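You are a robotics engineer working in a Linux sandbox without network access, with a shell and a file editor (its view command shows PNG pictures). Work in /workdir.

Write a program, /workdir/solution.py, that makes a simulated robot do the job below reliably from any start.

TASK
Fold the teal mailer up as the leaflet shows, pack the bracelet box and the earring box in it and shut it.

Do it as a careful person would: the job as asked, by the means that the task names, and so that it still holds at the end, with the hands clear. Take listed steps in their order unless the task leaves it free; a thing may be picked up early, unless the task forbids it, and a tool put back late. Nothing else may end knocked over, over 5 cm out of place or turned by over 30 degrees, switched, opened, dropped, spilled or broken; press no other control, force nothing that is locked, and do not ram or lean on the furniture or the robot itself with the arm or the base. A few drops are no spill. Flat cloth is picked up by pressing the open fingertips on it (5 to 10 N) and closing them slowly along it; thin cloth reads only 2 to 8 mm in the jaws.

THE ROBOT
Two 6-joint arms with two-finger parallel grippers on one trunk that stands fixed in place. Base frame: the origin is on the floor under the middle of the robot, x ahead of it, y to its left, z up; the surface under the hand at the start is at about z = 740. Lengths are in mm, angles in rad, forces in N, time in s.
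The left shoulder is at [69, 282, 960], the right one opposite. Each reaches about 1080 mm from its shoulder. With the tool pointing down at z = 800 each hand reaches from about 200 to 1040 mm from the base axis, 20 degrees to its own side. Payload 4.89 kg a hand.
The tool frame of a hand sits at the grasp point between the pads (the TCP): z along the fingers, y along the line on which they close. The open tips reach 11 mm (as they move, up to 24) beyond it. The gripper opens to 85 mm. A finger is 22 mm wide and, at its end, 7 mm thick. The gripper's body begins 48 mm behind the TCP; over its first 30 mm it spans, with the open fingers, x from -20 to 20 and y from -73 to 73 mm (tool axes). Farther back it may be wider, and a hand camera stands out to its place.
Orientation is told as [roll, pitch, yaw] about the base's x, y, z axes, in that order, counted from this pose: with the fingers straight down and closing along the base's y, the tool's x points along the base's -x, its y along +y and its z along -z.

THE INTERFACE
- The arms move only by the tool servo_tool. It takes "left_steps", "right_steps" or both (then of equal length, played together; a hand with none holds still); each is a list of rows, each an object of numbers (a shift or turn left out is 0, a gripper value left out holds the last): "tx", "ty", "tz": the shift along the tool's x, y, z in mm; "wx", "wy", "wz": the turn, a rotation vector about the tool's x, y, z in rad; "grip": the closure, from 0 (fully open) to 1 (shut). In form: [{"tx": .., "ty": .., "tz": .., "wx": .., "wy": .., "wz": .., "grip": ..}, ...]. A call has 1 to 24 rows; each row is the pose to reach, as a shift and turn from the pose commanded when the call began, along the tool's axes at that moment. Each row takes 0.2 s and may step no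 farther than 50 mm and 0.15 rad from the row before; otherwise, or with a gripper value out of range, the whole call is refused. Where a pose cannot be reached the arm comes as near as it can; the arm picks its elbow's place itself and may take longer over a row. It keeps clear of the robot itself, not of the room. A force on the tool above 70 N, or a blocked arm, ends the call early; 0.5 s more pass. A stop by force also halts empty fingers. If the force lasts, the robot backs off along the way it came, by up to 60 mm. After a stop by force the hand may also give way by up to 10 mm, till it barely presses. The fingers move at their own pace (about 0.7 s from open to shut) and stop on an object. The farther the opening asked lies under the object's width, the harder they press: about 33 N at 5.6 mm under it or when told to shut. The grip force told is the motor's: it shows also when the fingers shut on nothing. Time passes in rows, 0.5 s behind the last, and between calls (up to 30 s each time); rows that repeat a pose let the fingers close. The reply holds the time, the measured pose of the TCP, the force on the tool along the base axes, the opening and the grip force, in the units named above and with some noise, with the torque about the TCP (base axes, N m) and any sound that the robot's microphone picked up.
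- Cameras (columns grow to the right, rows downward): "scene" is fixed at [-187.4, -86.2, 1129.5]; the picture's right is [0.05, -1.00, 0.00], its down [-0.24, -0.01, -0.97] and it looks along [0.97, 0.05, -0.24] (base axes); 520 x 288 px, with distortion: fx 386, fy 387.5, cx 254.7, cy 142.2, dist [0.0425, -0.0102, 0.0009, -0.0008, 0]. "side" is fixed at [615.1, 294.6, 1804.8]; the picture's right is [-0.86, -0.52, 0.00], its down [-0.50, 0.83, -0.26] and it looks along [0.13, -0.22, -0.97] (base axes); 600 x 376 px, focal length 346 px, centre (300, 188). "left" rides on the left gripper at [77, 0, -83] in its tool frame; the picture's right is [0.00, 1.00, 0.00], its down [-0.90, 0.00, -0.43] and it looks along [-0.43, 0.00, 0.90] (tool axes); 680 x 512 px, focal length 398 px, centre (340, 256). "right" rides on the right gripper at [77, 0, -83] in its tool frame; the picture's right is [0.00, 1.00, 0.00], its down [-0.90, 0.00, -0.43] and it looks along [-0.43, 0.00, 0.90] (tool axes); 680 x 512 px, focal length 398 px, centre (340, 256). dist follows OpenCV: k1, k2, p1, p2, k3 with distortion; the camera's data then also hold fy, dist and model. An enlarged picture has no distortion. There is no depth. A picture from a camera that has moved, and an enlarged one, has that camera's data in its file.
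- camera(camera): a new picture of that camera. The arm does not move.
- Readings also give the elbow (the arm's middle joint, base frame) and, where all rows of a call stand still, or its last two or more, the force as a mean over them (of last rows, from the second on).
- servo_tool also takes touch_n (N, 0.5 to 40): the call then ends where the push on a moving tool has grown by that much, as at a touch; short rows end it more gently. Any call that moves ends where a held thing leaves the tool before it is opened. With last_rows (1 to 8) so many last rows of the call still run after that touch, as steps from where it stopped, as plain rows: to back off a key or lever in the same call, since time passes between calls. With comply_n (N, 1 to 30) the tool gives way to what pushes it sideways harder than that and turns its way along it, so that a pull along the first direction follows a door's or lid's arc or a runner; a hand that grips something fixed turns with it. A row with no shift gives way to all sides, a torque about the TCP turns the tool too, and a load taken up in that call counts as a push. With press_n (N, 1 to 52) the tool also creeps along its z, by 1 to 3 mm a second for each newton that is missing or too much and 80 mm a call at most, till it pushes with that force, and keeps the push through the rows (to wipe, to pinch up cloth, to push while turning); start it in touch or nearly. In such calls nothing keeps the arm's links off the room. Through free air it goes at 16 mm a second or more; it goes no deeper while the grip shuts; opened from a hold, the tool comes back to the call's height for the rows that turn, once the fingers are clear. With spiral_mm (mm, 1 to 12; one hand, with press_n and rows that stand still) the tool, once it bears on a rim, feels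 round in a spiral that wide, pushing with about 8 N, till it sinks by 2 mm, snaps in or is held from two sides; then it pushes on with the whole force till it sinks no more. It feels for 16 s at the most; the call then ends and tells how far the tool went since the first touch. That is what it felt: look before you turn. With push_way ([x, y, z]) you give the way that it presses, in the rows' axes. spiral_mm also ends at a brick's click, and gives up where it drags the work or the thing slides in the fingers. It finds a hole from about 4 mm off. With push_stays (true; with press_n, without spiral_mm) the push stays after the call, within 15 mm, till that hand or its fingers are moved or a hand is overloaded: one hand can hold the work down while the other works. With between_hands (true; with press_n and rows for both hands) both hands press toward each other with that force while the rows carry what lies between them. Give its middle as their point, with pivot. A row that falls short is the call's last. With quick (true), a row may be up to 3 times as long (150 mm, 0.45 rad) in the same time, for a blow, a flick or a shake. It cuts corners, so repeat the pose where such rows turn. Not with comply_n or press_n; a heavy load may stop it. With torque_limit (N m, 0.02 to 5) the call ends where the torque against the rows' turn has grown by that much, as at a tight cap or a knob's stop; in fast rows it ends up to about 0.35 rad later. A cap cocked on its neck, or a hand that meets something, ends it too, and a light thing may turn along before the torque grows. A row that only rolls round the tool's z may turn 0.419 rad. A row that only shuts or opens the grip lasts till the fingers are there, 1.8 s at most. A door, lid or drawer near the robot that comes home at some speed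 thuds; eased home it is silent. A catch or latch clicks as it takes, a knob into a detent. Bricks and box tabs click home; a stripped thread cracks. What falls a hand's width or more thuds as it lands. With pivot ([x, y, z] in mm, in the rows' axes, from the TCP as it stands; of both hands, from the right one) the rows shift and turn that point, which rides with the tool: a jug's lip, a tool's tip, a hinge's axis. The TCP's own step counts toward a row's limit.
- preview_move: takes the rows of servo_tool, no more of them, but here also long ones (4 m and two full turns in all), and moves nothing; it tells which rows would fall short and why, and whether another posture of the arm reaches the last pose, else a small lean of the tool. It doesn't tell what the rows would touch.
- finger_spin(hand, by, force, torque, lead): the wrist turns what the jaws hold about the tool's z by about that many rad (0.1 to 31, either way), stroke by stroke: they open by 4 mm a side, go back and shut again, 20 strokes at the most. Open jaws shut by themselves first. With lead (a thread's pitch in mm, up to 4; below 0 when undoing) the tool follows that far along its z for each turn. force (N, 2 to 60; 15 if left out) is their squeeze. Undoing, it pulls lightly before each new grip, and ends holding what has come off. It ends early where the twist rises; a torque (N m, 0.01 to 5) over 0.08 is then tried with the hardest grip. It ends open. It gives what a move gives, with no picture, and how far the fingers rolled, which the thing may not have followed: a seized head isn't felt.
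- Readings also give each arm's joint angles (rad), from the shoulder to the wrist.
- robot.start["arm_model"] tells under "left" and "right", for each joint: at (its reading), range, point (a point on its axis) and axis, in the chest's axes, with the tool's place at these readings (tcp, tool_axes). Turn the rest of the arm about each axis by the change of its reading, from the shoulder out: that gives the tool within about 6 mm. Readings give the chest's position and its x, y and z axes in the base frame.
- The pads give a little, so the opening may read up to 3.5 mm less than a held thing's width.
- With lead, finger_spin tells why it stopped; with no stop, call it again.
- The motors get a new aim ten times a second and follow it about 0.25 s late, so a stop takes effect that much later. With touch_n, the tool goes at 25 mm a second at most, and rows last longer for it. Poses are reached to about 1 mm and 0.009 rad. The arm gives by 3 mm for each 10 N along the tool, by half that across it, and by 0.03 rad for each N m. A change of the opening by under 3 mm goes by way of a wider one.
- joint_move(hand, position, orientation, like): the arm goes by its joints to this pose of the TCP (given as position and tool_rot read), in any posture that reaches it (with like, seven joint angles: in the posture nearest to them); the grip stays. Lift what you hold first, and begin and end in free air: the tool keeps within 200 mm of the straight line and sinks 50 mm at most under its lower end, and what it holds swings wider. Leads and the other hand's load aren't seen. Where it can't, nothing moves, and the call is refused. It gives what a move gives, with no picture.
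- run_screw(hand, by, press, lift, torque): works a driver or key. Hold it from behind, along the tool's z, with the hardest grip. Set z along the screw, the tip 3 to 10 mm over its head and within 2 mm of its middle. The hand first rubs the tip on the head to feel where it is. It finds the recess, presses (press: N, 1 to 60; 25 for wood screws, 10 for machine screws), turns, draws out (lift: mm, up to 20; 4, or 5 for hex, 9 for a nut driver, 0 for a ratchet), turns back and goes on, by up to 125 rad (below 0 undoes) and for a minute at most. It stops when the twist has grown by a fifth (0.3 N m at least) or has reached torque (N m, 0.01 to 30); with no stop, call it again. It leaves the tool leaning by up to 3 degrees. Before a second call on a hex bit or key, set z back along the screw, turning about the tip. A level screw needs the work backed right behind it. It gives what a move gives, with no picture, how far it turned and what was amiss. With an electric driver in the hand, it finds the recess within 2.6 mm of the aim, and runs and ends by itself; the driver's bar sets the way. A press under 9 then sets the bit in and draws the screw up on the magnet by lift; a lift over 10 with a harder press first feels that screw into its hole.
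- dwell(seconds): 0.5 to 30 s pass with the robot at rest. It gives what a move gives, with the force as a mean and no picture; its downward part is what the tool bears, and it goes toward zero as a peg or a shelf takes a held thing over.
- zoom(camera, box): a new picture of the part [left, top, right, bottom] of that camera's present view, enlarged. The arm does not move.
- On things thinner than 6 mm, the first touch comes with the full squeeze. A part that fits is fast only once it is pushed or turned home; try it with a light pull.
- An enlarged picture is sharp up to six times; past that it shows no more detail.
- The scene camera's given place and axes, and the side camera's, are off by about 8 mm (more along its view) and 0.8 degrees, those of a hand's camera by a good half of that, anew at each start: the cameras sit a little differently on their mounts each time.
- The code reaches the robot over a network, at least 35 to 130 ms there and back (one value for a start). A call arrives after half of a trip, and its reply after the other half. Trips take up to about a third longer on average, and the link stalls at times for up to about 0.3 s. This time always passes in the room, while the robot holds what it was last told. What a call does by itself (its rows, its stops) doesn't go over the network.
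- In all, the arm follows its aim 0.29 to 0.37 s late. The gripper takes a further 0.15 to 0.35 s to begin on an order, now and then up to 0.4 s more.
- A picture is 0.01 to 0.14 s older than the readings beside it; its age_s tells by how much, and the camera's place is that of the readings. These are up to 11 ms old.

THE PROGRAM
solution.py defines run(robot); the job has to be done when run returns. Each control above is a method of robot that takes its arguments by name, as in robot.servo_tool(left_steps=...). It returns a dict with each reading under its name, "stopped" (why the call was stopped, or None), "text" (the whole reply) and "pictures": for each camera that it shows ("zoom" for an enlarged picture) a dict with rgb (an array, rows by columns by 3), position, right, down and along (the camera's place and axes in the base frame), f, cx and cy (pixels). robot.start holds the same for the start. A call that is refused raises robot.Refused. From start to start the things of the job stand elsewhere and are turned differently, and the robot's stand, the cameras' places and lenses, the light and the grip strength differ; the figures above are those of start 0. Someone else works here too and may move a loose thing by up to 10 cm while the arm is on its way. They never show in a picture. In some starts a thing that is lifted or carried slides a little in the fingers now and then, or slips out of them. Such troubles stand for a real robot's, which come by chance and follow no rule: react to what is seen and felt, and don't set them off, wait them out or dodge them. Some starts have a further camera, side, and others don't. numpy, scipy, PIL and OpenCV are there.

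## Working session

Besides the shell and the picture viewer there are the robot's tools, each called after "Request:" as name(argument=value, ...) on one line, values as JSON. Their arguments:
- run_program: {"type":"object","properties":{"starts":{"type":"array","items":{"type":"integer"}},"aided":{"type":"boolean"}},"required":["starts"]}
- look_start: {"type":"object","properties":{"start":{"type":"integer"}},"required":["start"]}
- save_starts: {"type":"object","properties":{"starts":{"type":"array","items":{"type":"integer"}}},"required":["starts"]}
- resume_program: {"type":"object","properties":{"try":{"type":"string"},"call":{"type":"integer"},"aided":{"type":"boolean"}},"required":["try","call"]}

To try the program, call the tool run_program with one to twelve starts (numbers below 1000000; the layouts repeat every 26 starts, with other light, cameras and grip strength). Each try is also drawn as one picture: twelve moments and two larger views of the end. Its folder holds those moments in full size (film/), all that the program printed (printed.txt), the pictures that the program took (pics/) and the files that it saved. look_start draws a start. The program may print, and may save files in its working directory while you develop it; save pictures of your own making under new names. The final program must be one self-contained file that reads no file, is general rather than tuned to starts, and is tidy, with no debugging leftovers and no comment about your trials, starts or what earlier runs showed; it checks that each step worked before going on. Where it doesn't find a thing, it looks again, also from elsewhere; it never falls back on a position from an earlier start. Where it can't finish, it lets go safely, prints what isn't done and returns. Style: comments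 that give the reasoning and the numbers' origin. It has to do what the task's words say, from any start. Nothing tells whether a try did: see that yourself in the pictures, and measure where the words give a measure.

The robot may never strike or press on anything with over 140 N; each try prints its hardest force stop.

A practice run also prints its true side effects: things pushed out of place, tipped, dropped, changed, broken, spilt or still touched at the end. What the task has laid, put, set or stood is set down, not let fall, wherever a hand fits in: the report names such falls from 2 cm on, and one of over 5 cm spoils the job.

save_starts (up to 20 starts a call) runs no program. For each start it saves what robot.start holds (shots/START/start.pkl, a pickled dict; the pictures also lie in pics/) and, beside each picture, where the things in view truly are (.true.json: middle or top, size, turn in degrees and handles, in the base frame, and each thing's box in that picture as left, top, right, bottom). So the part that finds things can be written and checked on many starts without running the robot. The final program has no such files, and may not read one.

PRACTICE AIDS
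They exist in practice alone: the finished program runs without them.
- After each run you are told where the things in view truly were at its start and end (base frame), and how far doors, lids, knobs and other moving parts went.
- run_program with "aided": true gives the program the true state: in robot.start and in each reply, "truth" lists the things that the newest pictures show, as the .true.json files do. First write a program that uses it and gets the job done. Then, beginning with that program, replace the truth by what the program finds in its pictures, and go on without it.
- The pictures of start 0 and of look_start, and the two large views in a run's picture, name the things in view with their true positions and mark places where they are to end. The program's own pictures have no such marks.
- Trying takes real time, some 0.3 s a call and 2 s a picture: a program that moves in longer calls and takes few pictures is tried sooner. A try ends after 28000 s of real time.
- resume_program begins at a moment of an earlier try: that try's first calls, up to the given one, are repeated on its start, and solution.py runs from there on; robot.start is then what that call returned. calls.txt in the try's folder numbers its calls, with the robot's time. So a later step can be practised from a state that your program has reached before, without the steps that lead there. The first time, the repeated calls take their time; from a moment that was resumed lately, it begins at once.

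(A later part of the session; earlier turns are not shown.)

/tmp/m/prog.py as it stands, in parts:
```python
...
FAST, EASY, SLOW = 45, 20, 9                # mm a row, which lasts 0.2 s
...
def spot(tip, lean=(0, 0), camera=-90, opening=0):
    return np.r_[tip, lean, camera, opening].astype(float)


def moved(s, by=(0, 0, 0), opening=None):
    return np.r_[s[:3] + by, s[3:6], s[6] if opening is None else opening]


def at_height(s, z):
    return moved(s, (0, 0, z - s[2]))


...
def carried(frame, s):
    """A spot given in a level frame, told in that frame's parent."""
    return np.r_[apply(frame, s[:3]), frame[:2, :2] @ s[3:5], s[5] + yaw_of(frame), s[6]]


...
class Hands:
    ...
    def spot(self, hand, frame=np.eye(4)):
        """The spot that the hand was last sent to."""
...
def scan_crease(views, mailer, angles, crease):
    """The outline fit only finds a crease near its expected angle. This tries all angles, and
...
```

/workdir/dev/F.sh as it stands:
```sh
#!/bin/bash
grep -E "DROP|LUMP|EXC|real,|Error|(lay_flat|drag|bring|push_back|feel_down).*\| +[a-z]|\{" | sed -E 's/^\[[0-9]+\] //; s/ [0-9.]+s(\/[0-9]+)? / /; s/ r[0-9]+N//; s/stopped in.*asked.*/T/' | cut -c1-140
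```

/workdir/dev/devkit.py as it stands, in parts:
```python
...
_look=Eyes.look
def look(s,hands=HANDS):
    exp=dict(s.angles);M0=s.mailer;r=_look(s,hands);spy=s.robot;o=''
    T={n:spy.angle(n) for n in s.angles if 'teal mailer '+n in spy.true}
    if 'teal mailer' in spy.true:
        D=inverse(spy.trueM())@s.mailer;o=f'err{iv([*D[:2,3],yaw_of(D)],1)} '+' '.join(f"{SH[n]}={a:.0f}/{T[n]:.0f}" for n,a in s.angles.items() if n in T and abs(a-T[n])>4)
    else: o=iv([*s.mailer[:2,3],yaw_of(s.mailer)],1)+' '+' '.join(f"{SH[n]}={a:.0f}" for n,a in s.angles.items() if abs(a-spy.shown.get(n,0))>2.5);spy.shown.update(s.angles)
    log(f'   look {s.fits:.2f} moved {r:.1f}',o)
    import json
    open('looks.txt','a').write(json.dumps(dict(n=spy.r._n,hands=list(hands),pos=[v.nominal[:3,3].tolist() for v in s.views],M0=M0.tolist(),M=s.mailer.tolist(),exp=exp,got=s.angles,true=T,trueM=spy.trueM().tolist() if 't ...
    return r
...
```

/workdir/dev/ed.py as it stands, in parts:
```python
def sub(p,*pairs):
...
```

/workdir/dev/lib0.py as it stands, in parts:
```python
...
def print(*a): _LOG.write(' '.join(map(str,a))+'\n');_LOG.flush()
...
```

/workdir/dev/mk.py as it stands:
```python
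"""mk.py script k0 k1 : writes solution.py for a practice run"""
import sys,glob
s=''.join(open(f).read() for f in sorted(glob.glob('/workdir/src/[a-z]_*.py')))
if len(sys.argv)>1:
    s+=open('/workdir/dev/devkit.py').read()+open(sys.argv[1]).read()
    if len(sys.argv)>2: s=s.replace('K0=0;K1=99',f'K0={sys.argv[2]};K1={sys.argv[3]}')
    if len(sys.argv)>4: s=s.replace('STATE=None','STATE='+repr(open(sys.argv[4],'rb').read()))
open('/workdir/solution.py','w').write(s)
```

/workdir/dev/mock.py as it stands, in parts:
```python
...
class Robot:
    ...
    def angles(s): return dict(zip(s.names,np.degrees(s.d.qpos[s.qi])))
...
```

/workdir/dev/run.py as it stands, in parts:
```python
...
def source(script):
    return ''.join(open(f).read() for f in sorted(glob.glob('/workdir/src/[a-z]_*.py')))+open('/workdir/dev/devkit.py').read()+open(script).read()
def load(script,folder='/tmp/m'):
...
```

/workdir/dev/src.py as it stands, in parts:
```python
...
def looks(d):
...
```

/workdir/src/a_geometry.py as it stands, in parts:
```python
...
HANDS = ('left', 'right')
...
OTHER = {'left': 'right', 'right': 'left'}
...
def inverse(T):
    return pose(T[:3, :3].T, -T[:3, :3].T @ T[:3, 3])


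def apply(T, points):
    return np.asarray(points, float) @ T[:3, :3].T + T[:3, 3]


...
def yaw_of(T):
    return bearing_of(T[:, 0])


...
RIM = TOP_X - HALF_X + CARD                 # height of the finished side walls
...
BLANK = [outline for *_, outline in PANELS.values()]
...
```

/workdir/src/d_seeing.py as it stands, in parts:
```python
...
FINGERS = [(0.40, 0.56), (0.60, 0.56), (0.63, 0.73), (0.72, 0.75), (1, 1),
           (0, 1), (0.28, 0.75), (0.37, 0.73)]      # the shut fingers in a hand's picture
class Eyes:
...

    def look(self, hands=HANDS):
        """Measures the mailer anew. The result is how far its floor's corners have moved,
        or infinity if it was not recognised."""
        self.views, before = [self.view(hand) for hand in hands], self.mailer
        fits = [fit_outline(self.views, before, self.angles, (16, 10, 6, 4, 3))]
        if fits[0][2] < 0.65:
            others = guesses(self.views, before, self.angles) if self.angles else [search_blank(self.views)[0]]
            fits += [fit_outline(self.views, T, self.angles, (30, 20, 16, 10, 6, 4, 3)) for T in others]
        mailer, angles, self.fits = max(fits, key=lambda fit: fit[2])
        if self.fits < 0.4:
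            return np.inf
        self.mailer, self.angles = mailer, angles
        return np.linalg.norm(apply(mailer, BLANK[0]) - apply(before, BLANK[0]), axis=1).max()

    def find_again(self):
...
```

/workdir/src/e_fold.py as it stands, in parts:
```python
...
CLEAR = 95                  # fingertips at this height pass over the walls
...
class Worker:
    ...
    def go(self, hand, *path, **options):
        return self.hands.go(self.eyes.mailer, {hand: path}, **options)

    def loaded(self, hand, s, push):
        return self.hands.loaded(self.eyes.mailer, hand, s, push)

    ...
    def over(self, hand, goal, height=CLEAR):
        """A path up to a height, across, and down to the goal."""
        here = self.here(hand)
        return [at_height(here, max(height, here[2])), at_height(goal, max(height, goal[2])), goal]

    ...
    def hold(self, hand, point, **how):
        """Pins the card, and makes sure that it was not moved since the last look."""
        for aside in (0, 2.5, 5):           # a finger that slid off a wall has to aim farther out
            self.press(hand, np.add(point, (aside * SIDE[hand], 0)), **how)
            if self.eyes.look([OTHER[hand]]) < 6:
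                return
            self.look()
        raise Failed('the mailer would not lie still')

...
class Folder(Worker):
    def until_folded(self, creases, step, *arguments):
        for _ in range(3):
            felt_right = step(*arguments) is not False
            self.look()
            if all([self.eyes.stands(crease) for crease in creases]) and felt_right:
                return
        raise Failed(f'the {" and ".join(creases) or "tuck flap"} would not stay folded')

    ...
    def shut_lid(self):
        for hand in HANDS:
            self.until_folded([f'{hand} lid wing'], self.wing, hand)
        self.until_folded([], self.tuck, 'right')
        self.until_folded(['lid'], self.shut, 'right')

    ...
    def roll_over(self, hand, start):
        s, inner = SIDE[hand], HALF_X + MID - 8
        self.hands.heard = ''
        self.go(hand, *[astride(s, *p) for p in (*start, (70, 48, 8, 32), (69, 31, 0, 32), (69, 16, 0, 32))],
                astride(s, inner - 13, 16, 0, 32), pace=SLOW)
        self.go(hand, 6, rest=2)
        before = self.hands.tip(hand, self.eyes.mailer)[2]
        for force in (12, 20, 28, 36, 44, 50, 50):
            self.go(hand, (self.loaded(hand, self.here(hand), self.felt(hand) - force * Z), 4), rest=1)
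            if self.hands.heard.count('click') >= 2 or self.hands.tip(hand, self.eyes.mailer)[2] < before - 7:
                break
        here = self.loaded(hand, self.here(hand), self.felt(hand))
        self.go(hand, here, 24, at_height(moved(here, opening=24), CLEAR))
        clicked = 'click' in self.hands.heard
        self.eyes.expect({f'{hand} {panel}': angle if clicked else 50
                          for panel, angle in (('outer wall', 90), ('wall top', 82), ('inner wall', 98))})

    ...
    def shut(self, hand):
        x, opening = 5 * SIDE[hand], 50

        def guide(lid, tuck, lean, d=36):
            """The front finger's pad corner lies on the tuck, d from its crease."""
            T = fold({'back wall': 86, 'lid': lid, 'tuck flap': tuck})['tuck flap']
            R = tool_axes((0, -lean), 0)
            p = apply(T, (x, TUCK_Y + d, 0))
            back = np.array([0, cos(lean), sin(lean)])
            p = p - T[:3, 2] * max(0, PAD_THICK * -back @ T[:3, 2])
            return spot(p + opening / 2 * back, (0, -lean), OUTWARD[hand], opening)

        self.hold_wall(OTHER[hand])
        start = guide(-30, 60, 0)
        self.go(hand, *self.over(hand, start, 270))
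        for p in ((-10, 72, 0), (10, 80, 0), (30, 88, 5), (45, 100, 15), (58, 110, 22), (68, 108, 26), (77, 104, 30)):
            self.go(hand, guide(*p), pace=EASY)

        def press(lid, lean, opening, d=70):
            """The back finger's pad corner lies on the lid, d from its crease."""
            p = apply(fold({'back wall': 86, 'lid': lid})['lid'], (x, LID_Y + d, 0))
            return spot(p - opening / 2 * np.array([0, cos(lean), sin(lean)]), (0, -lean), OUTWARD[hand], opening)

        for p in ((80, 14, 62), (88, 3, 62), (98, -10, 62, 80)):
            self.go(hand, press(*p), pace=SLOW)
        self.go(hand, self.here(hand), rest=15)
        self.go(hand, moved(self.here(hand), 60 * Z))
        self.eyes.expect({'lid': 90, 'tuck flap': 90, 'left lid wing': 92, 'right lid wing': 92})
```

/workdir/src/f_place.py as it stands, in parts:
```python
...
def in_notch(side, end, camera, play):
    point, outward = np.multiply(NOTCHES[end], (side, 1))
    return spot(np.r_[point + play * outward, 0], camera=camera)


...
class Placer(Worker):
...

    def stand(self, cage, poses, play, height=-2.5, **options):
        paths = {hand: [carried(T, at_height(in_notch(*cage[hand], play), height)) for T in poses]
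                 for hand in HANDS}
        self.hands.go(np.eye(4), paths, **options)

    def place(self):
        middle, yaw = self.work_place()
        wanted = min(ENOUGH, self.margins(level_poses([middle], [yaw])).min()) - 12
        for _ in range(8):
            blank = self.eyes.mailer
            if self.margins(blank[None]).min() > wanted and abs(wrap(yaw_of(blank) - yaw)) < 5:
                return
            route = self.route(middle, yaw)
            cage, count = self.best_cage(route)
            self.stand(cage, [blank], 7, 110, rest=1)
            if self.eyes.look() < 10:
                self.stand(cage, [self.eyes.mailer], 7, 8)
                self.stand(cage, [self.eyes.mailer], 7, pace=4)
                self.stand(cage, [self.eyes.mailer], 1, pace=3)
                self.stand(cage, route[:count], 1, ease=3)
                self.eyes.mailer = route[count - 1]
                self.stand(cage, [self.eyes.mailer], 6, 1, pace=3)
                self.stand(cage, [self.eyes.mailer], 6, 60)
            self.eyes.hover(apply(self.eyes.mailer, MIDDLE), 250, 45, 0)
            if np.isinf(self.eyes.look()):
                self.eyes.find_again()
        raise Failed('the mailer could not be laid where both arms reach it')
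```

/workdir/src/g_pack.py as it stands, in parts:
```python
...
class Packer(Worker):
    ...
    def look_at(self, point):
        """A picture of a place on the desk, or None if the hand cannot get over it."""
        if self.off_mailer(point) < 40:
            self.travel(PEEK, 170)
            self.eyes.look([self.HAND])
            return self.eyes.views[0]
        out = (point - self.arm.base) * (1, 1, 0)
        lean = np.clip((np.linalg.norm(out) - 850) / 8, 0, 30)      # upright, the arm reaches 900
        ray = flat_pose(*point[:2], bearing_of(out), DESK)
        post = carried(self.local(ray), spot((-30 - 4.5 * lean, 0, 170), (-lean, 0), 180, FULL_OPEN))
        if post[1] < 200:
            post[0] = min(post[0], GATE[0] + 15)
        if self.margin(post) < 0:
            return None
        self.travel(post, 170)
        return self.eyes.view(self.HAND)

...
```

View /workdir/runs/033_start50/film.png

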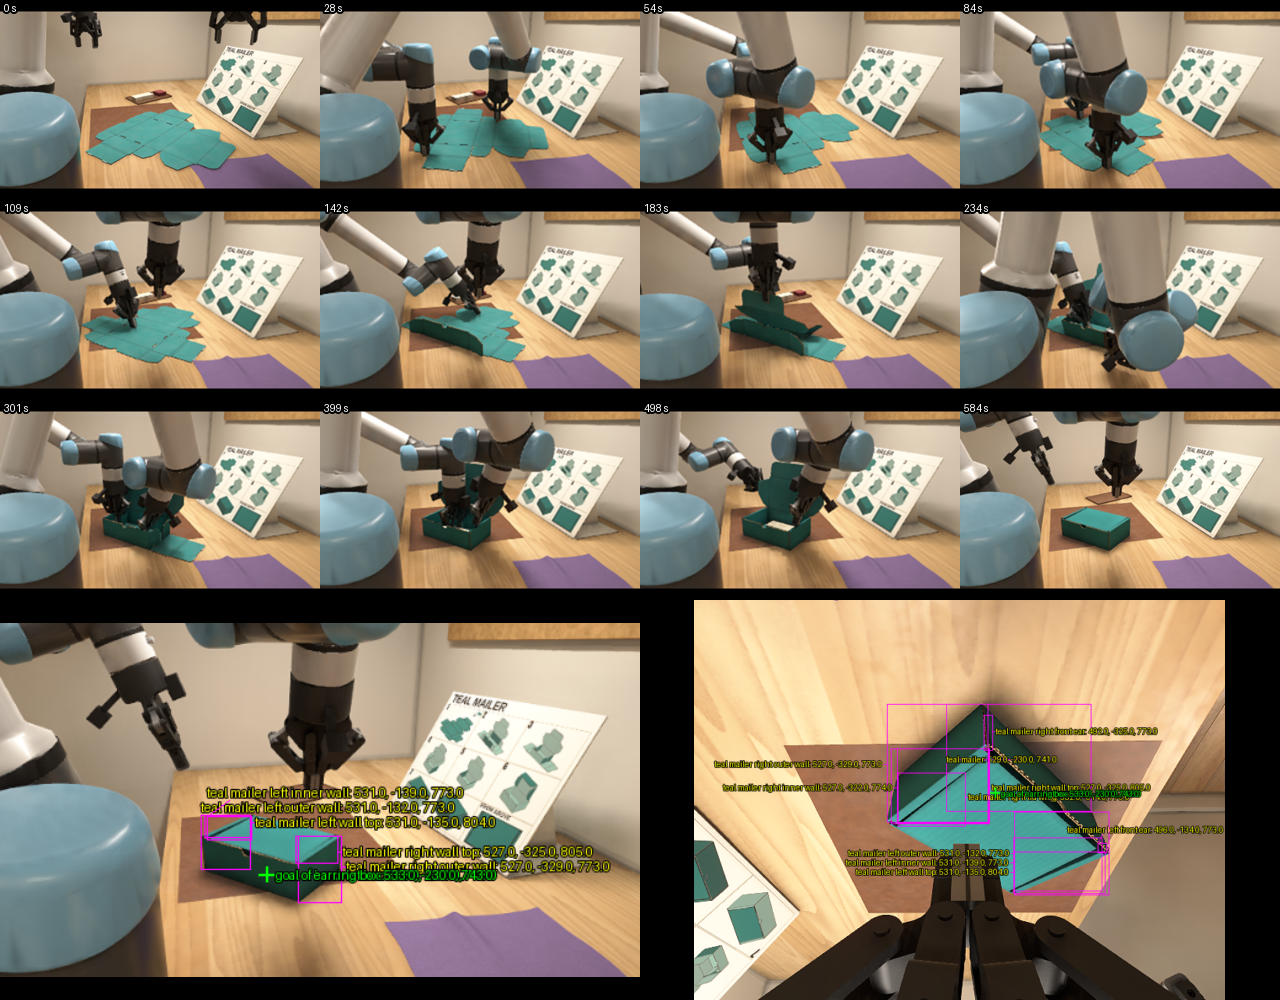

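```bash
cd /workdir/dev; cat > l1.py <<'E'
from src import *
import collections
G=collections.defaultdict(list)
for d in sorted(sum((glob.glob(f'/workdir/runs/{r}*') for r in sys.argv[1:]),[])):
    try: f=open(d+'/looks.txt')
    except: continue
    for l in f:
        L=json.loads(l)
        if not L['trueM']: continue
        M=np.array(L['M']);D=inverse(np.array(L['trueM']))@M;p=apply(inverse(M),L['pos'][0])
        n=sum(a>45 for a in L['exp'].values())
        k=(n,'+'.join(h[0] for h in L['hands']),'peek' if len(L['hands'])==1 and abs(p[0])<160 and n>=12 else '')
        G[k].append((*D[:2,3],yaw_of(D),int(d.split('start')[-1])))
for k in sorted(G):
    a=np.array(G[k]);e=np.abs(a[:,:3]);print(k,len(a),'mean',a[:,:3].mean(0),'sd',a[:,:3].std(0),'max',e.max(0),np.int32(a[e.argmax(0),3]))
E
python l1.py 031 033; cd ..; awk '/stage 7/{f=1} /stage 12/{f=0} f' runs/033_start48/log.txt | grep -E "look |hold|stage" | grep -v "\] look" | cut -c1-150;  grep -A7 "^\[132\]" runs/033_start68/log.txt | cut -c1-170
```

```text
(0, 'l+r', '') 83 mean [ 0.1 -0.  -0. ] sd [0.6 0.4 0.3] max [2.1 1.2 0.5] [71 48 39]
(0, 'r', '') 19 mean [ 0.2 -0.1 -0. ] sd [0.4 0.4 0.3] max [1.  0.9 0.5] [49 63 43]
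(1, 'l+r', '') 19 mean [ 0.1 -0.3 -0. ] sd [0.5 0.4 0.4] max [1.  1.5 0.6] [49 50 64]
(1, 'r', '') 19 mean [ 0.1 -0.2 -0.1] sd [0.6 0.4 0.4] max [1.1 0.9 0.6] [49 50 64]
(2, 'l', '') 19 mean [-0.  -0.2 -0.2] sd [0.6 0.9 0.5] max [1.3 2.3 1. ] [43 48 44]
(2, 'l+r', '') 19 mean [ 0.   0.2 -0. ] sd [0.5 0.4 0.4] max [0.9 1.2 0.7] [49 63 71]
(4, 'l+r', '') 19 mean [ 0.  -0.1 -0. ] sd [0.5 0.5 0.4] max [1.2 1.1 0.7] [49 43 71]
(4, 'r', '') 19 mean [ 0.  -0.1 -0.1] sd [0.5 0.6 0.4] max [1.1 1.4 0.7] [49 50 71]
(6, 'l', '') 19 mean [-0.   0.1 -0.1] sd [0.5 0.6 0.4] max [1.4 1.1 0.7] [43 72 71]
(6, 'l+r', '') 19 mean [ 0.1 -0.1 -0. ] sd [0.5 0.5 0.4] max [1.  0.9 0.7] [43 50 71]
(9, 'l+r', '') 19 mean [ 0.6 -0.6  0.3] sd [0.5 0.5 0.4] max [1.3 1.3 0.8] [48 64 11]
(9, 'r', '') 19 mean [ 0.2 -1.2  0.4] sd [0.5 0.6 0.4] max [1.1 2.5 1.2] [33 33 33]
(12, 'l', '') 39 mean [1.1 0.  0.3] sd [0.9 1.  0.4] max [3.4 2.7 1.1] [48 33 50]
(12, 'l', 'peek') 59 mean [0.2 2.  0.2] sd [1.4 2.  0.4] max [3.1 6.4 0.8] [46 48 63]
(12, 'l+r', '') 45 mean [-0.1  0.1 -0.2] sd [0.7 1.4 0.5] max [1.8 7.5 1.4] [68 35 48]
(12, 'r', '') 6 mean [-0.6  9.5 -0.1] sd [ 0.7 12.   0.2] max [ 1.6 27.2  0.4] [35 35 44]
(13, 'l+r', '') 21 mean [0.2 0.  0.2] sd [0.7 0.5 0.5] max [1.2 1.1 1. ] [46 48 44]
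(13, 'r', '') 20 mean [-1.   0.4 -0.3] sd [0.5 0.8 0.4] max [2.1 2.  1.1] [68 48 44]
(14, 'l+r', '') 17 mean [-0.2 -0.1 -0. ] sd [0.5 0.7 0.4] max [1.3 1.6 0.9] [63 68 50]
(14, 'r', '') 17 mean [-1.3  0.6  0.2] sd [0.6 0.8 0.3] max [2.4 2.4 0.7] [63 35 33]
(15, 'l+r', '') 17 mean [-0.4  0.2 -0.2] sd [0.6 0.6 0.4] max [1.4 1.4 1. ] [35 68 43]
(15, 'r', '') 17 mean [-1.3  0.6  0. ] sd [0.6 0.6 0.3] max [2.2 1.8 0.6] [35 35 38]
(16, 'l+r', '') 17 mean [-1.  -0.1 -0. ] sd [0.6 0.3 0.3] max [1.7 0.7 0.5] [48 71 39]
--- stage 7
[144] hold 283.7s/638 R(85.5,-21.3,69.6)F(2,-3,34) | RFe=90 RBe=90 
   look 0.94 moved 8.3 err(2.1,0.7,0.4) RFe=86/90 lid=-1/-7 Rt=82/90 Ri=98/90
   look 0.83 moved 7.1 err(1.1,-2.6,-0.1) B=82/87 lid=1/-7 Rt=82/90 Ri=98/90
[151] hold 292.1s/656 R(90.5,-17.8,68.6)F(1,3,31) | teal(461,205,743,-99,1) 
   look 0.94 moved 5.1 err(3.4,1.8,-0.2) lid=-1/-7 Rt=82/90 Ri=98/90
   look 0.85 moved 1.7 err(2.4,0.8,-0.3) Rt=81/90 Ri=98/90
   look 0.67 moved 4.4 err(2.4,4.9,-0.4) Rt=81/90 Ri=98/90
   look 0.80 moved 1.8 err(3.1,6.4,-0.3) B=92/87 Rt=81/90 Ri=98/90
--- stage 8
--- stage 9
   look 0.93 moved 1.2 err(3.1,4.2,-0.4) RFe=86/90 Rt=81/90 Ri=98/90
   look 0.89 moved 9.3 err(-0.9,-2.0,-1.3) Rt=81/90 Ri=98/90
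--- stage 10
[191] hold 376.3s/863 R(83.7,-20.6,69.1)F(0,1,30) | Rt=94 Ri=86 
   look 0.99 moved 6.8 err(2.5,-0.0,0.2) RFe=86/90 Rt=81/94 Ri=98/86
   look 0.85 moved 4.7 err(0.1,-1.5,-0.8) lid=-2/-6 Rt=81/93 Ri=98/86
[197] hold 383.5s/879 R(89.0,-18.0,68.7)F(-0,2,33) | 
   look 0.96 moved 4.2 err(2.7,-2.2,0.1) LFe=84/90 RFe=86/90 Rt=81/93 Ri=98/86
   look 0.77 moved 3.6 err(0.9,-1.1,0.2) LFe=84/90 lid=-3/-8 Rt=81/93 Ri=98/86
--- stage 11
[207] hold 404.1s/927 L(-86.1,-15.4,69.3)F(0,-3,39) | lid=-2 B=85 
   look 0.97 moved 4.2 err(-1.4,2.0,0.1) F=95/89 LFe=84/90 LBe=86/90 Rt=81/93 Ri=98/86
   look 0.84 moved 7.5 err(0.4,-1.5,0.2) LFe=84/90 LBe=86/90 Rt=80/93 Ri=98/86
[132] roll_over 272.3s/569 l37N R(92.1,-0.9,15.9)w33.9F(-8,0,0) | Ro=89 Ri=64 Rt=98 RBe=90 RFe=90 
[133] roll_over 273.5s/572 l7N R(89.9,-0.4,17.0)w18.8F(-10,-0,2) | Ri=90 Rt=79  stopped in row 1 (left hand): the force on the tool passed its limit at 70 N (the readings
[134] roll_over 275.4s/578 L(-27.7,-8.2,6.9) R(92.0,-0.3,17.0)w16.3F(2,-1,5) | Ri=97 Rt=75 
[135] roll_over 276.5s/580 R(92.1,-0.4,16.9)w14.8F(0,2,12) | Ri=102 Rt=72 
[136] roll_over 277.7s/582 R(92.2,-0.3,16.8)w14.4F(2,-1,20) | 
[137] roll_over 278.8s/585 R(92.6,-0.3,14.9)w14.4F(0,-0,22) | Ri=103 
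[138] roll_over 280.7s/589 R(95.4,-1.9,2.7)w9.2F(1,1,10) | teal(543,-129,741,-91,0) Rt=78 
[139] roll_over 282.8s/593 R(94.5,-1.0,94.8)w23.7 | Ri=101 
```

```bash
cd /workdir; grep -A22 "^\[139\]" runs/033_start68/log.txt | cut -c1-150 | grep -v "\] look"; awk '/stage 6/{f=1} /stage 7/{f=0} f' runs/031_start35/log.txt | tail -n +12| grep -v "\] look" | cut -c1-150; grep -c click runs/03[13]*/log.txt | cut -d/ -f2,3 | sed 's/.log.txt//' | tr '\n' ' '
```

```text
[139] roll_over 282.8s/593 R(94.5,-1.0,94.8)w23.7 | Ri=101 
   look 0.68 moved 0.5 err(1.8,1.3,0.2) Ro=50/90 Rt=50/78 Ri=50/101
   scan right outer wall 50>70
[143] hold 289.3s/603 L(-28.4,-5.5,6.4)F(-1,1,33) | 
[144] bear 290.4s/606 L(-28.4,-5.5,6.3)F(-9,0,44) | 
   look 0.80 moved 1.8 err(0.1,1.3,0.3) Ro=70/90 Rt=50/78 Ri=50/101
[146] side 293.3s/613 l45N R(145.1,2.1,78.0)w32.1 | 
[147] bear 294.4s/615 L(-28.3,-5.5,6.5)F(5,0,35) | 
[148] roll_over 299.4s/625 l35N R(94.5,1.7,16.0)w32.1 | 
[149] roll_over 301.3s/629 l36N R(95.0,1.3,15.4)w9.6F(2,-1,1) | Rt=80 
[150] roll_over 302.6s/631 l35N R(95.0,1.4,15.3)w9.6F(-1,-0,11) |  heard: click, click
[151] roll_over 304.5s/635 l35N R(95.1,1.5,94.9)w23.4 | Ri=99 
   look 0.86 moved 1.8 err(1.2,0.6,-0.0) 
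--- stage 7
[155] hold 311.8s/647 R(87.6,-16.0,69.5)F(1,-2,34) | 
[156] bear 312.9s/649 R(86.8,-15.9,69.1)F(1,-1,45) | 
   look 0.94 moved 1.6 err(2.5,0.7,0.2) 
[158] travel 316.9s/657 L(-224.1,222.8,170.2)w85.0 r45N | 
   item brac err(1.0,-2.0,1.0)
[160] travel 319.4s/664 L(-241.5,224.0,82.9)w61.8 r44N | 
   item brac err(0.0,-2.0,1.0)
[145] side_up 291.4s/632 l44N R(111.4,0.5,83.2)F(2,-1,0) | Ri=26 Rt=3 Ro=78 
[146] bear 292.5s/637 L(-27.2,-6.3,6.4)F(-1,-2,36) | 
[147] roll_over 296.8s/650 l37N R(91.0,0.5,16.7)w32.8F(-4,0,-2) | Ro=89 Ri=63 Rt=98 RBe=90 
[148] roll_over 298.4s/654 l35N R(92.8,0.4,17.4)w14.1F(-3,-2,3) | Ri=103 Rt=71 
[149] roll_over 299.7s/658 l36N R(93.3,0.4,17.3)w12.6F(4,2,10) | Ri=107 Rt=69 
[150] roll_over 301.0s/661 l34N R(94.1,0.6,15.0)w11.6F(4,-1,13) | 
[151] roll_over 302.3s/666 l36N R(94.9,-0.9,5.6)w9.7F(3,2,8) | Ri=101 Rt=80 
[152] roll_over 304.4s/670 l36N R(95.6,-0.5,95.5)w23.9 | 
   look 0.61 moved 2.4 err(-0.2,1.1,0.0) Ro=51/90 Rt=50/80 Ri=50/100
   scan right outer wall 51>70
[156] hold 312.5s/689 L(-27.0,-5.9,6.2)F(-0,-4,38) | 
[157] bear 313.6s/691 L(-27.0,-6.0,6.1)F(-8,2,44) | 
   look 0.67 moved 26.4 err(0.1,27.2,-0.1) B=97/88 Ro=70/90 Rt=50/80 Ri=50/100
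   look 0.92 moved 21.2 err(-0.4,7.5,-0.4) B=93/88 Rt=54/80 Ri=51/100
[162] hold 320.7s/709 L(-27.7,-1.4,6.1)F(-3,-4,35) | 
[163] bear 321.8s/711 L(-28.7,-1.4,6.0)F(-10,-1,47) | 
   look 0.98 moved 6.1 err(-1.6,1.7,-0.1) RBe=84/90 lid=-14/-9 Rt=54/80 Ri=51/100
   look 0.99 moved 2.5 err(-0.8,0.4,-0.2) RBe=84/90 Rt=54/80 Ri=51/100
[168] hold 328.5s/727 L(-27.3,-5.9,6.1)F(-1,-0,35) | 
[169] bear 329.6s/729 L(-27.2,-5.9,6.1)F(-5,2,42) | 
[170] bear 330.7s/732 L(-27.2,-5.9,6.0)F(-4,1,45) | 
   look 0.98 moved 0.5 err(-1.2,0.4,-0.2) RBe=84/90 Rt=54/80 Ri=51/100
[172] side 334.4s/742 l46N R(145.4,1.9,79.0)w32.4 | 
[173] roll_over 339.3s/754 l45N R(91.6,1.1,18.3)w32.4 | Ri=98  heard: click, click
[174] roll_over 341.8s/760 l46N R(95.2,1.0,16.8)w9.7F(6,0,1) | RFe=90 
[175] roll_over 343.1s/763 l46N R(95.5,1.0,16.6)w9.7F(0,-1,10) | Rt=81 
[176] roll_over 344.9s/768 l47N R(95.2,2.2,98.4)w24.1 | 
   look 0.95 moved 2.6 err(-1.2,0.3,-0.1) RBe=84/90
031_start11:2 031_start33:2 031_start35:2 031_start36:2 031_start38:2 031_start39:2 031_start41:2 031_start42:0 031_start43:2 031_start44:2 031_start45:0 031_start46:2 033_start47:2 033_start48:2 033_start49:2 033_start50:2 033_start63:2 033_start64:2 033_start68:2 033_start71:2 033_start72:2 
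```

```bash
cd /workdir/dev; python - <<'E'
from ed import sub
sub('src/e_fold.py',
('''        self.go(hand, here, 24, at_height(moved(here, opening=24), CLEAR))
''','''        top = spot((s * (inner + 3), 0, RIM))
        self.go(hand, here, 24, at_height(moved(here, opening=24), RIM + 12), 0,
                (top, 6), (self.loaded(hand, top, -28 * Z), 5), rest=1)
        self.go(hand, at_height(top, CLEAR))
'''),("('wall top', 82), ('inner wall', 98)","('wall top', 90), ('inner wall', 90)"),("self.eyes.look([OTHER[hand]]) < 6","self.eyes.look([OTHER[hand]]) < 8"),
('''        start = guide(-30, 60, 0)
''','''
        def press(lid''','''        way = np.array([(-30, 60, 0), (-10, 72, 0), (10, 80, 0), (30, 88, 5), (45, 100, 15),
                        (58, 110, 22), (68, 108, 26), (77, 104, 30)])
        first = self.eyes.angles['lid'] - 20
        if first < 50:
            self.go(hand, *self.over(hand, guide(*[np.interp(first, way[:, 0], w) for w in way.T]), 270))
            for p in way[1:][way[1:, 0] > first]:
                self.go(hand, guide(*p), pace=EASY)
'''),("self.until_folded(['lid'], self.shut","self.until_folded(['lid', 'tuck flap'], self.shut"))
sub('src/d_seeing.py',('''    def look(self, hands=HANDS):''','''        self.views, before''','''    def look(self, hands=HANDS, doubt=0):
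        """Measures the mailer anew. The result is how far its floor's corners have moved, or
        infinity if it was not recognised. A move of less than doubt is not taken over."""
'''),('''        self.mailer, self.angles = mailer, angles
        return np.linalg.norm(apply(mailer, BLANK[0]) - apply(before, BLANK[0]), axis=1).max()
''','''        off = np.linalg.norm(apply(mailer, BLANK[0]) - apply(before, BLANK[0]), axis=1).max()
        if off >= doubt:
            self.mailer, self.angles = mailer, angles
        return off
'''),("mailer, angles, self.fits = max","mailer, angles, fitting = max"),("if self.fits < 0.4","if fitting < 0.4"))
sub('src/g_pack.py',("self.eyes.look([self.HAND])","self.eyes.look([self.HAND], doubt=9)"))
sub('src/f_place.py',('''    def stand(self, cage''','''    def place(self)''','''    def stand(self, cage, poses, play, height=0, **options):
        """Takes the hands to their notches in a blank at these poses. At height 0 they bear on
        the desk with 3.5 N, so that they cannot ride over the thin card."""
        paths = {hand: [carried(T, self.hands.loaded(T, hand, at_height(in_notch(*cage[hand], play), height),
                                                     -3.5 * (height == 0) * Z)) for T in poses]
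                 for hand in HANDS}
        self.hands.go(np.eye(4), paths, ease=1.5, **options)

'''),("route[:count], 1, ease=3)","route[:count], 1)"))
sub('dev/devkit.py',('''def look(s,hands=HANDS):
    exp=dict(s.angles);M0=s.mailer;r=_look(s,hands);''','''_fo=fit_outline;FITS=[]
def fit_outline(*a):
    r=_fo(*a);FITS.append(r[2]);return r
def look(s,hands=HANDS,doubt=0):
    exp=dict(s.angles);M0=s.mailer;FITS.clear();r=_look(s,hands,doubt);s.fits=max(FITS);'''))
E
cat > l2.py <<'E'
from src import *
for d in sorted(glob.glob('/workdir/runs/03[13]*')):
    try: L,V=list(looks(d))[-1]
    except Exception as e: continue
    if L['exp'].get('lid')!=90: continue
    for v in V:
        if v.hand=='left' or 1: cv2.fillPoly(v.rgb,[np.int32(np.multiply(FINGERS,v.rgb.shape[1::-1]))],0)
    print(d[-2:],[(round(L['got'][c]),round(scan_crease(V,L['M'],L['got'],c))) for c in('lid','tuck flap')],end='; ')
    print([ (round(l['got']['lid']),l['true'].get('lid')) for l in map(json.loads,open(d+'/looks.txt'))  if l['exp'].get('tuck flap',0)>40][-2])
E
python l2.py; cd ..; S=11 timeout 500 python dev/run.py dev/t1.py 5 5 | dev/F.sh | tail -12 | cut -c1-150;  S=11 timeout 500 python dev/run.py dev/t1.py 13 13 | dev/F.sh | tail -5 | cut -c1-150
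```

```text
33 [(87, 87), (90, 90)]; (-16, -15.3)
35 [(90, 90), (90, 90)]; (-16, -17.1)
36 [(89, 89), (90, 90)]; (-18, -16.9)
38 [(89, 89), (90, 90)]; (-18, -16.9)
39 [(87, 87), (90, 90)]; (-16, -16.4)
41 [(87, 87), (90, 90)]; (-16, -14.6)
43 [(89, 89), (90, 90)]; (-16, -16.5)
44 [(91, 91), (90, 90)]; (-14, -16.0)
47 [(86, 86), (90, 90)]; (-16, -16.3)
48 [(91, 91), (90, 90)]; (-15, -14.5)
49 [(89, 89), (90, 90)]; (-14, -14.7)
50 [(88, 88), (90, 90)]; (-18, -15.6)
63 [(90, 90), (90, 90)]; (-16, -14.9)
64 [(88, 88), (90, 90)]; (-17, -16.0)
68 [(90, 90), (90, 90)]; (-19, -16.8)
71 [(90, 90), (90, 90)]; (-14, -14.6)
72 [(87, 87), (90, 90)]; (-15, -16.2)
16s real, sim 175..226s, peak 49N
12s real, sim 411..436s, peak 50N
```

```bash
cd /workdir; grep -B3 -A2 "stage 7" runs/033_start72/log.txt | cut -c1-100; python dev/mk.py dev/t6.py 7 9 runs/033_start72/state7.txt; n=$(grep -A1 "stage 7" runs/033_start72/log.txt | tail -1 | sed 's/^\[\([0-9]*\).*/\1/'); sed -n "$((n-3)),${n}p" runs/033_start72/calls.txt; cat dev/F.sh
```

```text
[138] roll_over 275.4s/579 l33N R(95.8,-0.7,96.2)w23.9 | 
[139] look 279.1s/584 L(-123.1,-67.3,180.7) R(126.2,-63.6,181.4) | teal(605,-106,741,-93,0) 
   look 0.83 moved 2.7 err(-0.7,-0.2,-0.2) 
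--- stage 7
[142] hold 282.2s/591 R(84.7,-16.3,69.4)F(0,0,29) | Rt=87 Ri=92 
[143] bear 283.3s/594 R(84.6,-16.3,68.9)F(1,0,42) | Rt=94 Ri=86 
139 279.1 s servo_tool
140 279.1 s camera
141 279.2 s camera
142 282.2 s servo_tool
#!/bin/bash
grep -E "DROP|LUMP|EXC|real,|Error|(lay_flat|drag|bring|push_back|feel_down).*\| +[a-z]|\{" | sed -E 's/^\[[0-9]+\] //; s/ [0-9.]+s(\/[0-9]+)? / /; s/ r[0-9]+N//; s/stopped in.*asked.*/T/' | cut -c1-140
```

Request:
resume_program(try="033_start72", call=141, aided=true)

```text
start 72: the program ran to its end; ended at 670 s after 223 calls; force stops 0; side effects: order earring was dropped, not set down; earring box was let fall 6 cm into its place; picture: runs/034_start72/film.png
truly, at the start (base frame, mm): teal mailer middle [665.0, -118.0, 741.0], turned -116.0 degrees; bracelet box middle [1050.0, 53.0, 753.0], turned -64.0 degrees; teal mailer inside top [669.0, -120.0, 743.0], turned -116.0 degrees; earring box middle [1002.0, 152.0, 753.0], turned -154.0 degrees; teal mailer right outer wall middle [609.0, -235.0, 741.0], turned to 0.0 degrees (shut 90.0, open 0.0); teal mailer right wall top middle [593.0, -267.0, 741.0], turned to 0.0 degrees (shut 90.0, open 0.0); teal mailer right inner wall middle [578.0, -298.0, 741.0], turned to 0.0 degrees (shut 90.0, open 0.0); teal mailer right front ear middle [529.0, -189.0, 741.0], turned to -0.0 degrees (shut 90.0, open 0.0); teal mailer right back ear middle [694.0, -269.0, 741.0], turned to 0.0 degrees (shut 90.0, open 0.0); teal mailer front wall middle [582.0, -78.0, 741.0], turned to 0.0 degrees (shut 90.0, open 0.0); teal mailer back wall middle [749.0, -159.0, 741.0], turned to -0.0 degrees (shut 90.0, open 0.0); teal mailer right lid wing middle [784.0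, -299.0, 741.0], turned to 0.0 degrees (shut 90.0, open 0.0); teal mailer lid middle [831.0, -199.0, 741.0], turned to -0.0 degrees (shut 90.0, open 0.0); teal mailer left front ear middle [636.0, 32.0, 741.0], turned to -0.0 degrees (shut 90.0, open 0.0); teal mailer left outer wall middle [722.0, -1.0, 741.0], turned to 0.0 degrees (shut 90.0, open 0.0); teal mailer left back ear middle [801.0, -48.0, 741.0], turned to 0.0 degrees (shut 90.0, open 0.0)
truly, at the end (base frame, mm): teal mailer middle [609.0, -106.0, 741.0], turned -93.0 degrees; bracelet box middle [648.0, -104.0, 752.0], turned -93.0 degrees; teal mailer inside top [613.0, -106.0, 743.0], turned -93.0 degrees; earring box middle [591.0, -62.0, 752.0], turned 177.0 degrees; teal mailer left wall top middle [614.0, -11.0, 805.0], turned to 80.6 degrees (shut 90.0, open 0.0); teal mailer right wall top middle [603.0, -201.0, 804.0], turned to 94.3 degrees (shut 90.0, open 0.0); teal mailer left lid wing middle [692.0, 0.0, 864.0], turned to 0.8 degrees (shut 90.0, open 0.0); teal mailer right lid wing middle [680.0, -221.0, 864.0], turned to 0.1 degrees (shut 90.0, open 0.0); teal mailer left front ear middle [578.0, -9.0, 773.0], turned to 89.5 degrees (shut 90.0, open 0.0); teal mailer right front ear middle [568.0, -199.0, 773.0], turned to 89.5 degrees (shut 90.0, open 0.0); teal mailer left inner wall middle [614.0, -15.0, 775.0], turned to 98.7 degrees (shut 90.0, open 0.0); teal mailer left outer wall middle [614.0, -8.0, 773.0], turned to 89.6 degrees (shut 90.0, open 0.0); teal mailer right outer wall middle [603.0, -205.0, 773.0], turned to 89.6 degrees (shut 90.0, open 0.0); teal mailer right inner wall middle [604.0, -197.0, 773.0], turned to 85.1 degrees (shut 90.0, open 0.0); teal mailer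 left back ear middle [650.0, -13.0, 773.0], turned to 89.5 degrees (shut 90.0, open 0.0); teal mailer right back ear middle [639.0, -203.0, 773.0], turned to 89.5 degrees (shut 90.0, open 0.0)
truly, parts that move: teal mailer right outer wall turns from 90 (shut) to 0 (open) degrees: 0 at the start, -0.1 to 90.4 on the way, 89.6 at the end; teal mailer right wall top turns from 90 (shut) to 0 (open) degrees: 0 at the start, -0.1 to 98 on the way, 94.3 at the end; teal mailer right inner wall turns from 90 (shut) to 0 (open) degrees: 0 at the start, -0.1 to 109.8 on the way, 85.1 at the end; teal mailer right front ear turns from 90 (shut) to 0 (open) degrees: -0 at the start, -37.3 to 158.7 on the way, 89.5 at the end; teal mailer right back ear turns from 90 (shut) to 0 (open) degrees: 0 at the start, -55.9 to 160.3 on the way, 89.5 at the end; teal mailer front wall turns from 90 (shut) to 0 (open) degrees: 0 at the start, 0 to 149.3 on the way, 86.7 at the end; teal mailer back wall turns from 90 (shut) to 0 (open) degrees: -0 at the start, -0.1 to 156 on the way, 86.7 at the end; teal mailer right lid wing turns from 90 (shut) to 0 (open) degrees: 0 at the start, 0 to 0.1 on the way, 0.1 at the end
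```

```bash
cd /workdir; cat runs/034*/log.txt | dev/F.sh | head -70
```

```text
bring L(-250.5,220.8,13.2)w41.5 | brac(857,105,750,-56,0) 
bring L(-116.5,-9.0,84.5)w54.6 | brac(602,17,790,-93,54) LBe=90 
=== DROP -118
   LUMP (-120,0,45) true (-125,-8,49) 52
lay_flat L(-120.3,0.2,33.4)w42.7 | brac(612,22,787,-92,48) Lw=-1 
lay_flat L(-214.9,49.5,39.7)w42.4 | brac(666,114,793,-92,48) 
feel_down L(-214.0,49.8,9.4)w41.2F(2,0,6) | brac(666,107,764,-93,15) B=87 
lay_flat L(-214.0,49.9,10.9)w53.5 | brac(668,104,749,-92,0) 
bring L(-86.7,-10.1,84.4)w54.9 | brac(598,-29,797,-93,64) 
=== DROP -88
   LUMP (-70,5,40) true (-78,-9,57) 64
lay_flat L(-69.0,-6.8,28.4)w44.8F(1,0,1) | brac(602,-36,793,-93,53) 
lay_flat L(-9.1,-4.8,34.6)w44.8 | brac(602,-96,799,-93,53) 
feel_down L(-10.5,-3.8,25.8)w41.1 | brac(603,-92,790,-93,46)  T
lay_flat L(-10.3,-4.0,29.1)w53.2 | brac(604,-74,752,-93,0) 
   LUMP (-30,-5,30) true (-33,-2,12) 0
feel_down L(-28.0,-6.7,23.5)F(-2,0,2) |  T
drag L(0.4,-4.9,23.5)F(-3,-0,9) | brac(605,-102,752,-93,0) 
push_back L(-10.5,-0.0,8.0)w55.9 | teal(608,-106,741,-93,0) brac(640,-104,752,-93,0) 
push_back L(-6.4,6.8,8.6)w55.8 | brac(647,-104,753,-93,1) 
bring L(-343.5,292.2,9.7)w49.8 | earr(928,226,750,-154,0) 
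bring L(-125.8,-3.6,84.4)w49.4 | earr(611,20,828,-116,0) Lw=1 
bring L(-104.6,-4.0,86.5)w63.5 | earr(636,55,749,78,180) 
=== DROP -108
feel_down L(-159.9,18.8,19.7) | teal(608,-106,741,-93,0)  T
drag L(-210.8,34.2,19.6)F(2,-0,5) | earr(654,104,749,78,180) 
bring L(-88.6,-5.5,87.1)w64.1 | earr(591,-62,753,177,0) 
=== DROP -92
```

```bash
cd /workdir; grep -A3 "bring.*left the tool" runs/0*/log.txt | cut -c1-260 | sed 's/stopped in\(.\{60\}\).*/\1/' ; grep -h "left the tool" runs/0*/log.txt | awk '{print $2}' | sort | uniq -c; cat runs/0{27,28,29,31,33}*/log.txt | grep -c "\] bring"; grep -A3 -B8 "LUMP (-30" runs/034*/log.txt | cut -c1-120
```

```text
      2 Failed('a
      3 carry
      8 roll_over
165
[99] travel 459.5s/1240 L(-252.2,290.2,172.3)w84.9 r44N | 
   item brac None
[101] travel 462.5s/1250 L(-356.5,269.7,172.2)w84.9 r45N | 
   item brac None
[103] travel 468.1s/1267 L(-6.8,-42.0,173.4)w84.9 r43N | 
[105] travel 470.8s/1275 L(-47.4,-23.1,172.4)w84.9 r44N | 
[107] travel 473.6s/1283 L(-107.7,-53.4,172.9)w84.9 r44N | 
[109] travel 476.3s/1291 L(-158.2,-13.8,173.2)w84.9 r45N | 
   LUMP (-30,-5,30) true (-33,-2,12) 0
[111] drag 478.7s/1298 L(-28.6,-8.5,118.1) r44N | 
[112] feel_down 483.4s/1311 L(-28.0,-6.7,23.5)F(-2,0,2) r6N |  stopped in row 6 (left hand): the force on the tool chang
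[113] drag 485.1s/1315 L(0.4,-4.9,23.5)F(-3,-0,9) r4N | brac(605,-102,752,-93,0) 
```

```bash
cd /workdir; grep "carry.*left the tool" runs/0*/log.txt | cut -c1-330; grep -h "\] bring" runs/0{27,28,29,31,33}*/log.txt | grep -E "stopped|thud" | cut -c1-300; grep -c "\] carry" runs/0{27,28,29}*/log.txt | cut -d/ -f2,3 | sed 's/.log.txt//' | tr '\n' ' '; cat dev/v6.py; grep -n "None" runs/03[34]*/log.txt | cut -c1-80
```

```text
runs/029_start11/log.txt:[179] carry 386.4s/809 L(1.1,-25.9,84.5)w43.4 r6N | earr(611,-18,749,168,180)  stopped in row 24 (left hand): the held thing left the tool; the commanded pose is now the measured one
runs/029_start11/log.txt:[189] carry 404.3s/854 L(-0.8,-21.7,82.4)w42.8 | earr(597,-76,765,-179,90)  stopped in row 19 (left hand): the held thing left the tool; the commanded pose is now the measured one
runs/029_start36/log.txt:[161] carry 332.3s/663 L(-279.1,204.8,37.5)w35.7 r7N | brac(872,165,749,-108,0)  stopped in row 14 (left hand): the held thing left the tool; the commanded pose is now the measured one
027_start11:1 027_start14:0 027_start2:0 027_start25:3 027_start9:3 028_start11:3 028_start14:0 028_start2:5 028_start25:6 029_start11:6 029_start14:5 029_start26:4 029_start27:6 029_start29:4 029_start30:4 029_start31:6 029_start32:6 029_start33:0 029_start34:4 029_start36:3 029_start38:0 from src import *
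def items(d):
    P=[(f,json.load(open(f[:-4]+'.json'))) for f in sorted(glob.glob(d+'/pics/*left.png'))];i=0
    for l in open(d+'/items.txt'):
        L=json.loads(l)
        while np.abs(np.array(P[i][1]['position'])-L['pos']).max()>.11: i+=1
        v=View(pic(P[i][0]),'left',np.array(L['err']));v.file=P[i][0];yield L,v
if __name__=='__main__':
    ims=[]
    for d,ks in(('027_start9',(0,1,3,4,5,6)),('027_start25',(1,4,5,6)),('027_start11',(0,1))):
        I=list(items('/workdir/runs/'+d));ims+=[cv2.resize(I[k][1].rgb,None,fx=.6,fy=.6,interpolation=cv2.INTER_AREA) for k in ks]
    grid(ims,4)
runs/033_start64/log.txt:170:   item brac None
runs/034_start72/log.txt:28:   item brac None
runs/034_start72/log.txt:31:   item brac None
runs/034_start72/log.txt:33:   item brac None
runs/034_start72/log.txt:35:   item brac None
runs/034_start72/log.txt:37:   item brac None
runs/034_start72/log.txt:39:   item brac None
runs/034_start72/log.txt:66:   item brac None
runs/034_start72/log.txt:69:   item brac None
runs/034_start72/log.txt:71:   item brac None
runs/034_start72/log.txt:73:   item brac None
runs/034_start72/log.txt:75:   item brac None
runs/034_start72/log.txt:77:   item brac None
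runs/034_start72/log.txt:94:   item brac None
runs/034_start72/log.txt:97:   item brac None
runs/034_start72/log.txt:99:   item brac None
runs/034_start72/log.txt:101:   item brac None
runs/034_start72/log.txt:103:   item brac None
runs/034_start72/log.txt:105:   item brac None
runs/034_start72/log.txt:169:   item earr None
runs/034_start72/log.txt:177:   item earr None
runs/034_start72/log.txt:184:   item earr None
runs/034_start72/log.txt:191:   item earr None
runs/034_start72/log.txt:198:   item earr None
runs/034_start72/log.txt:205:   item earr None
runs/034_start72/log.txt:212:   item earr None
```

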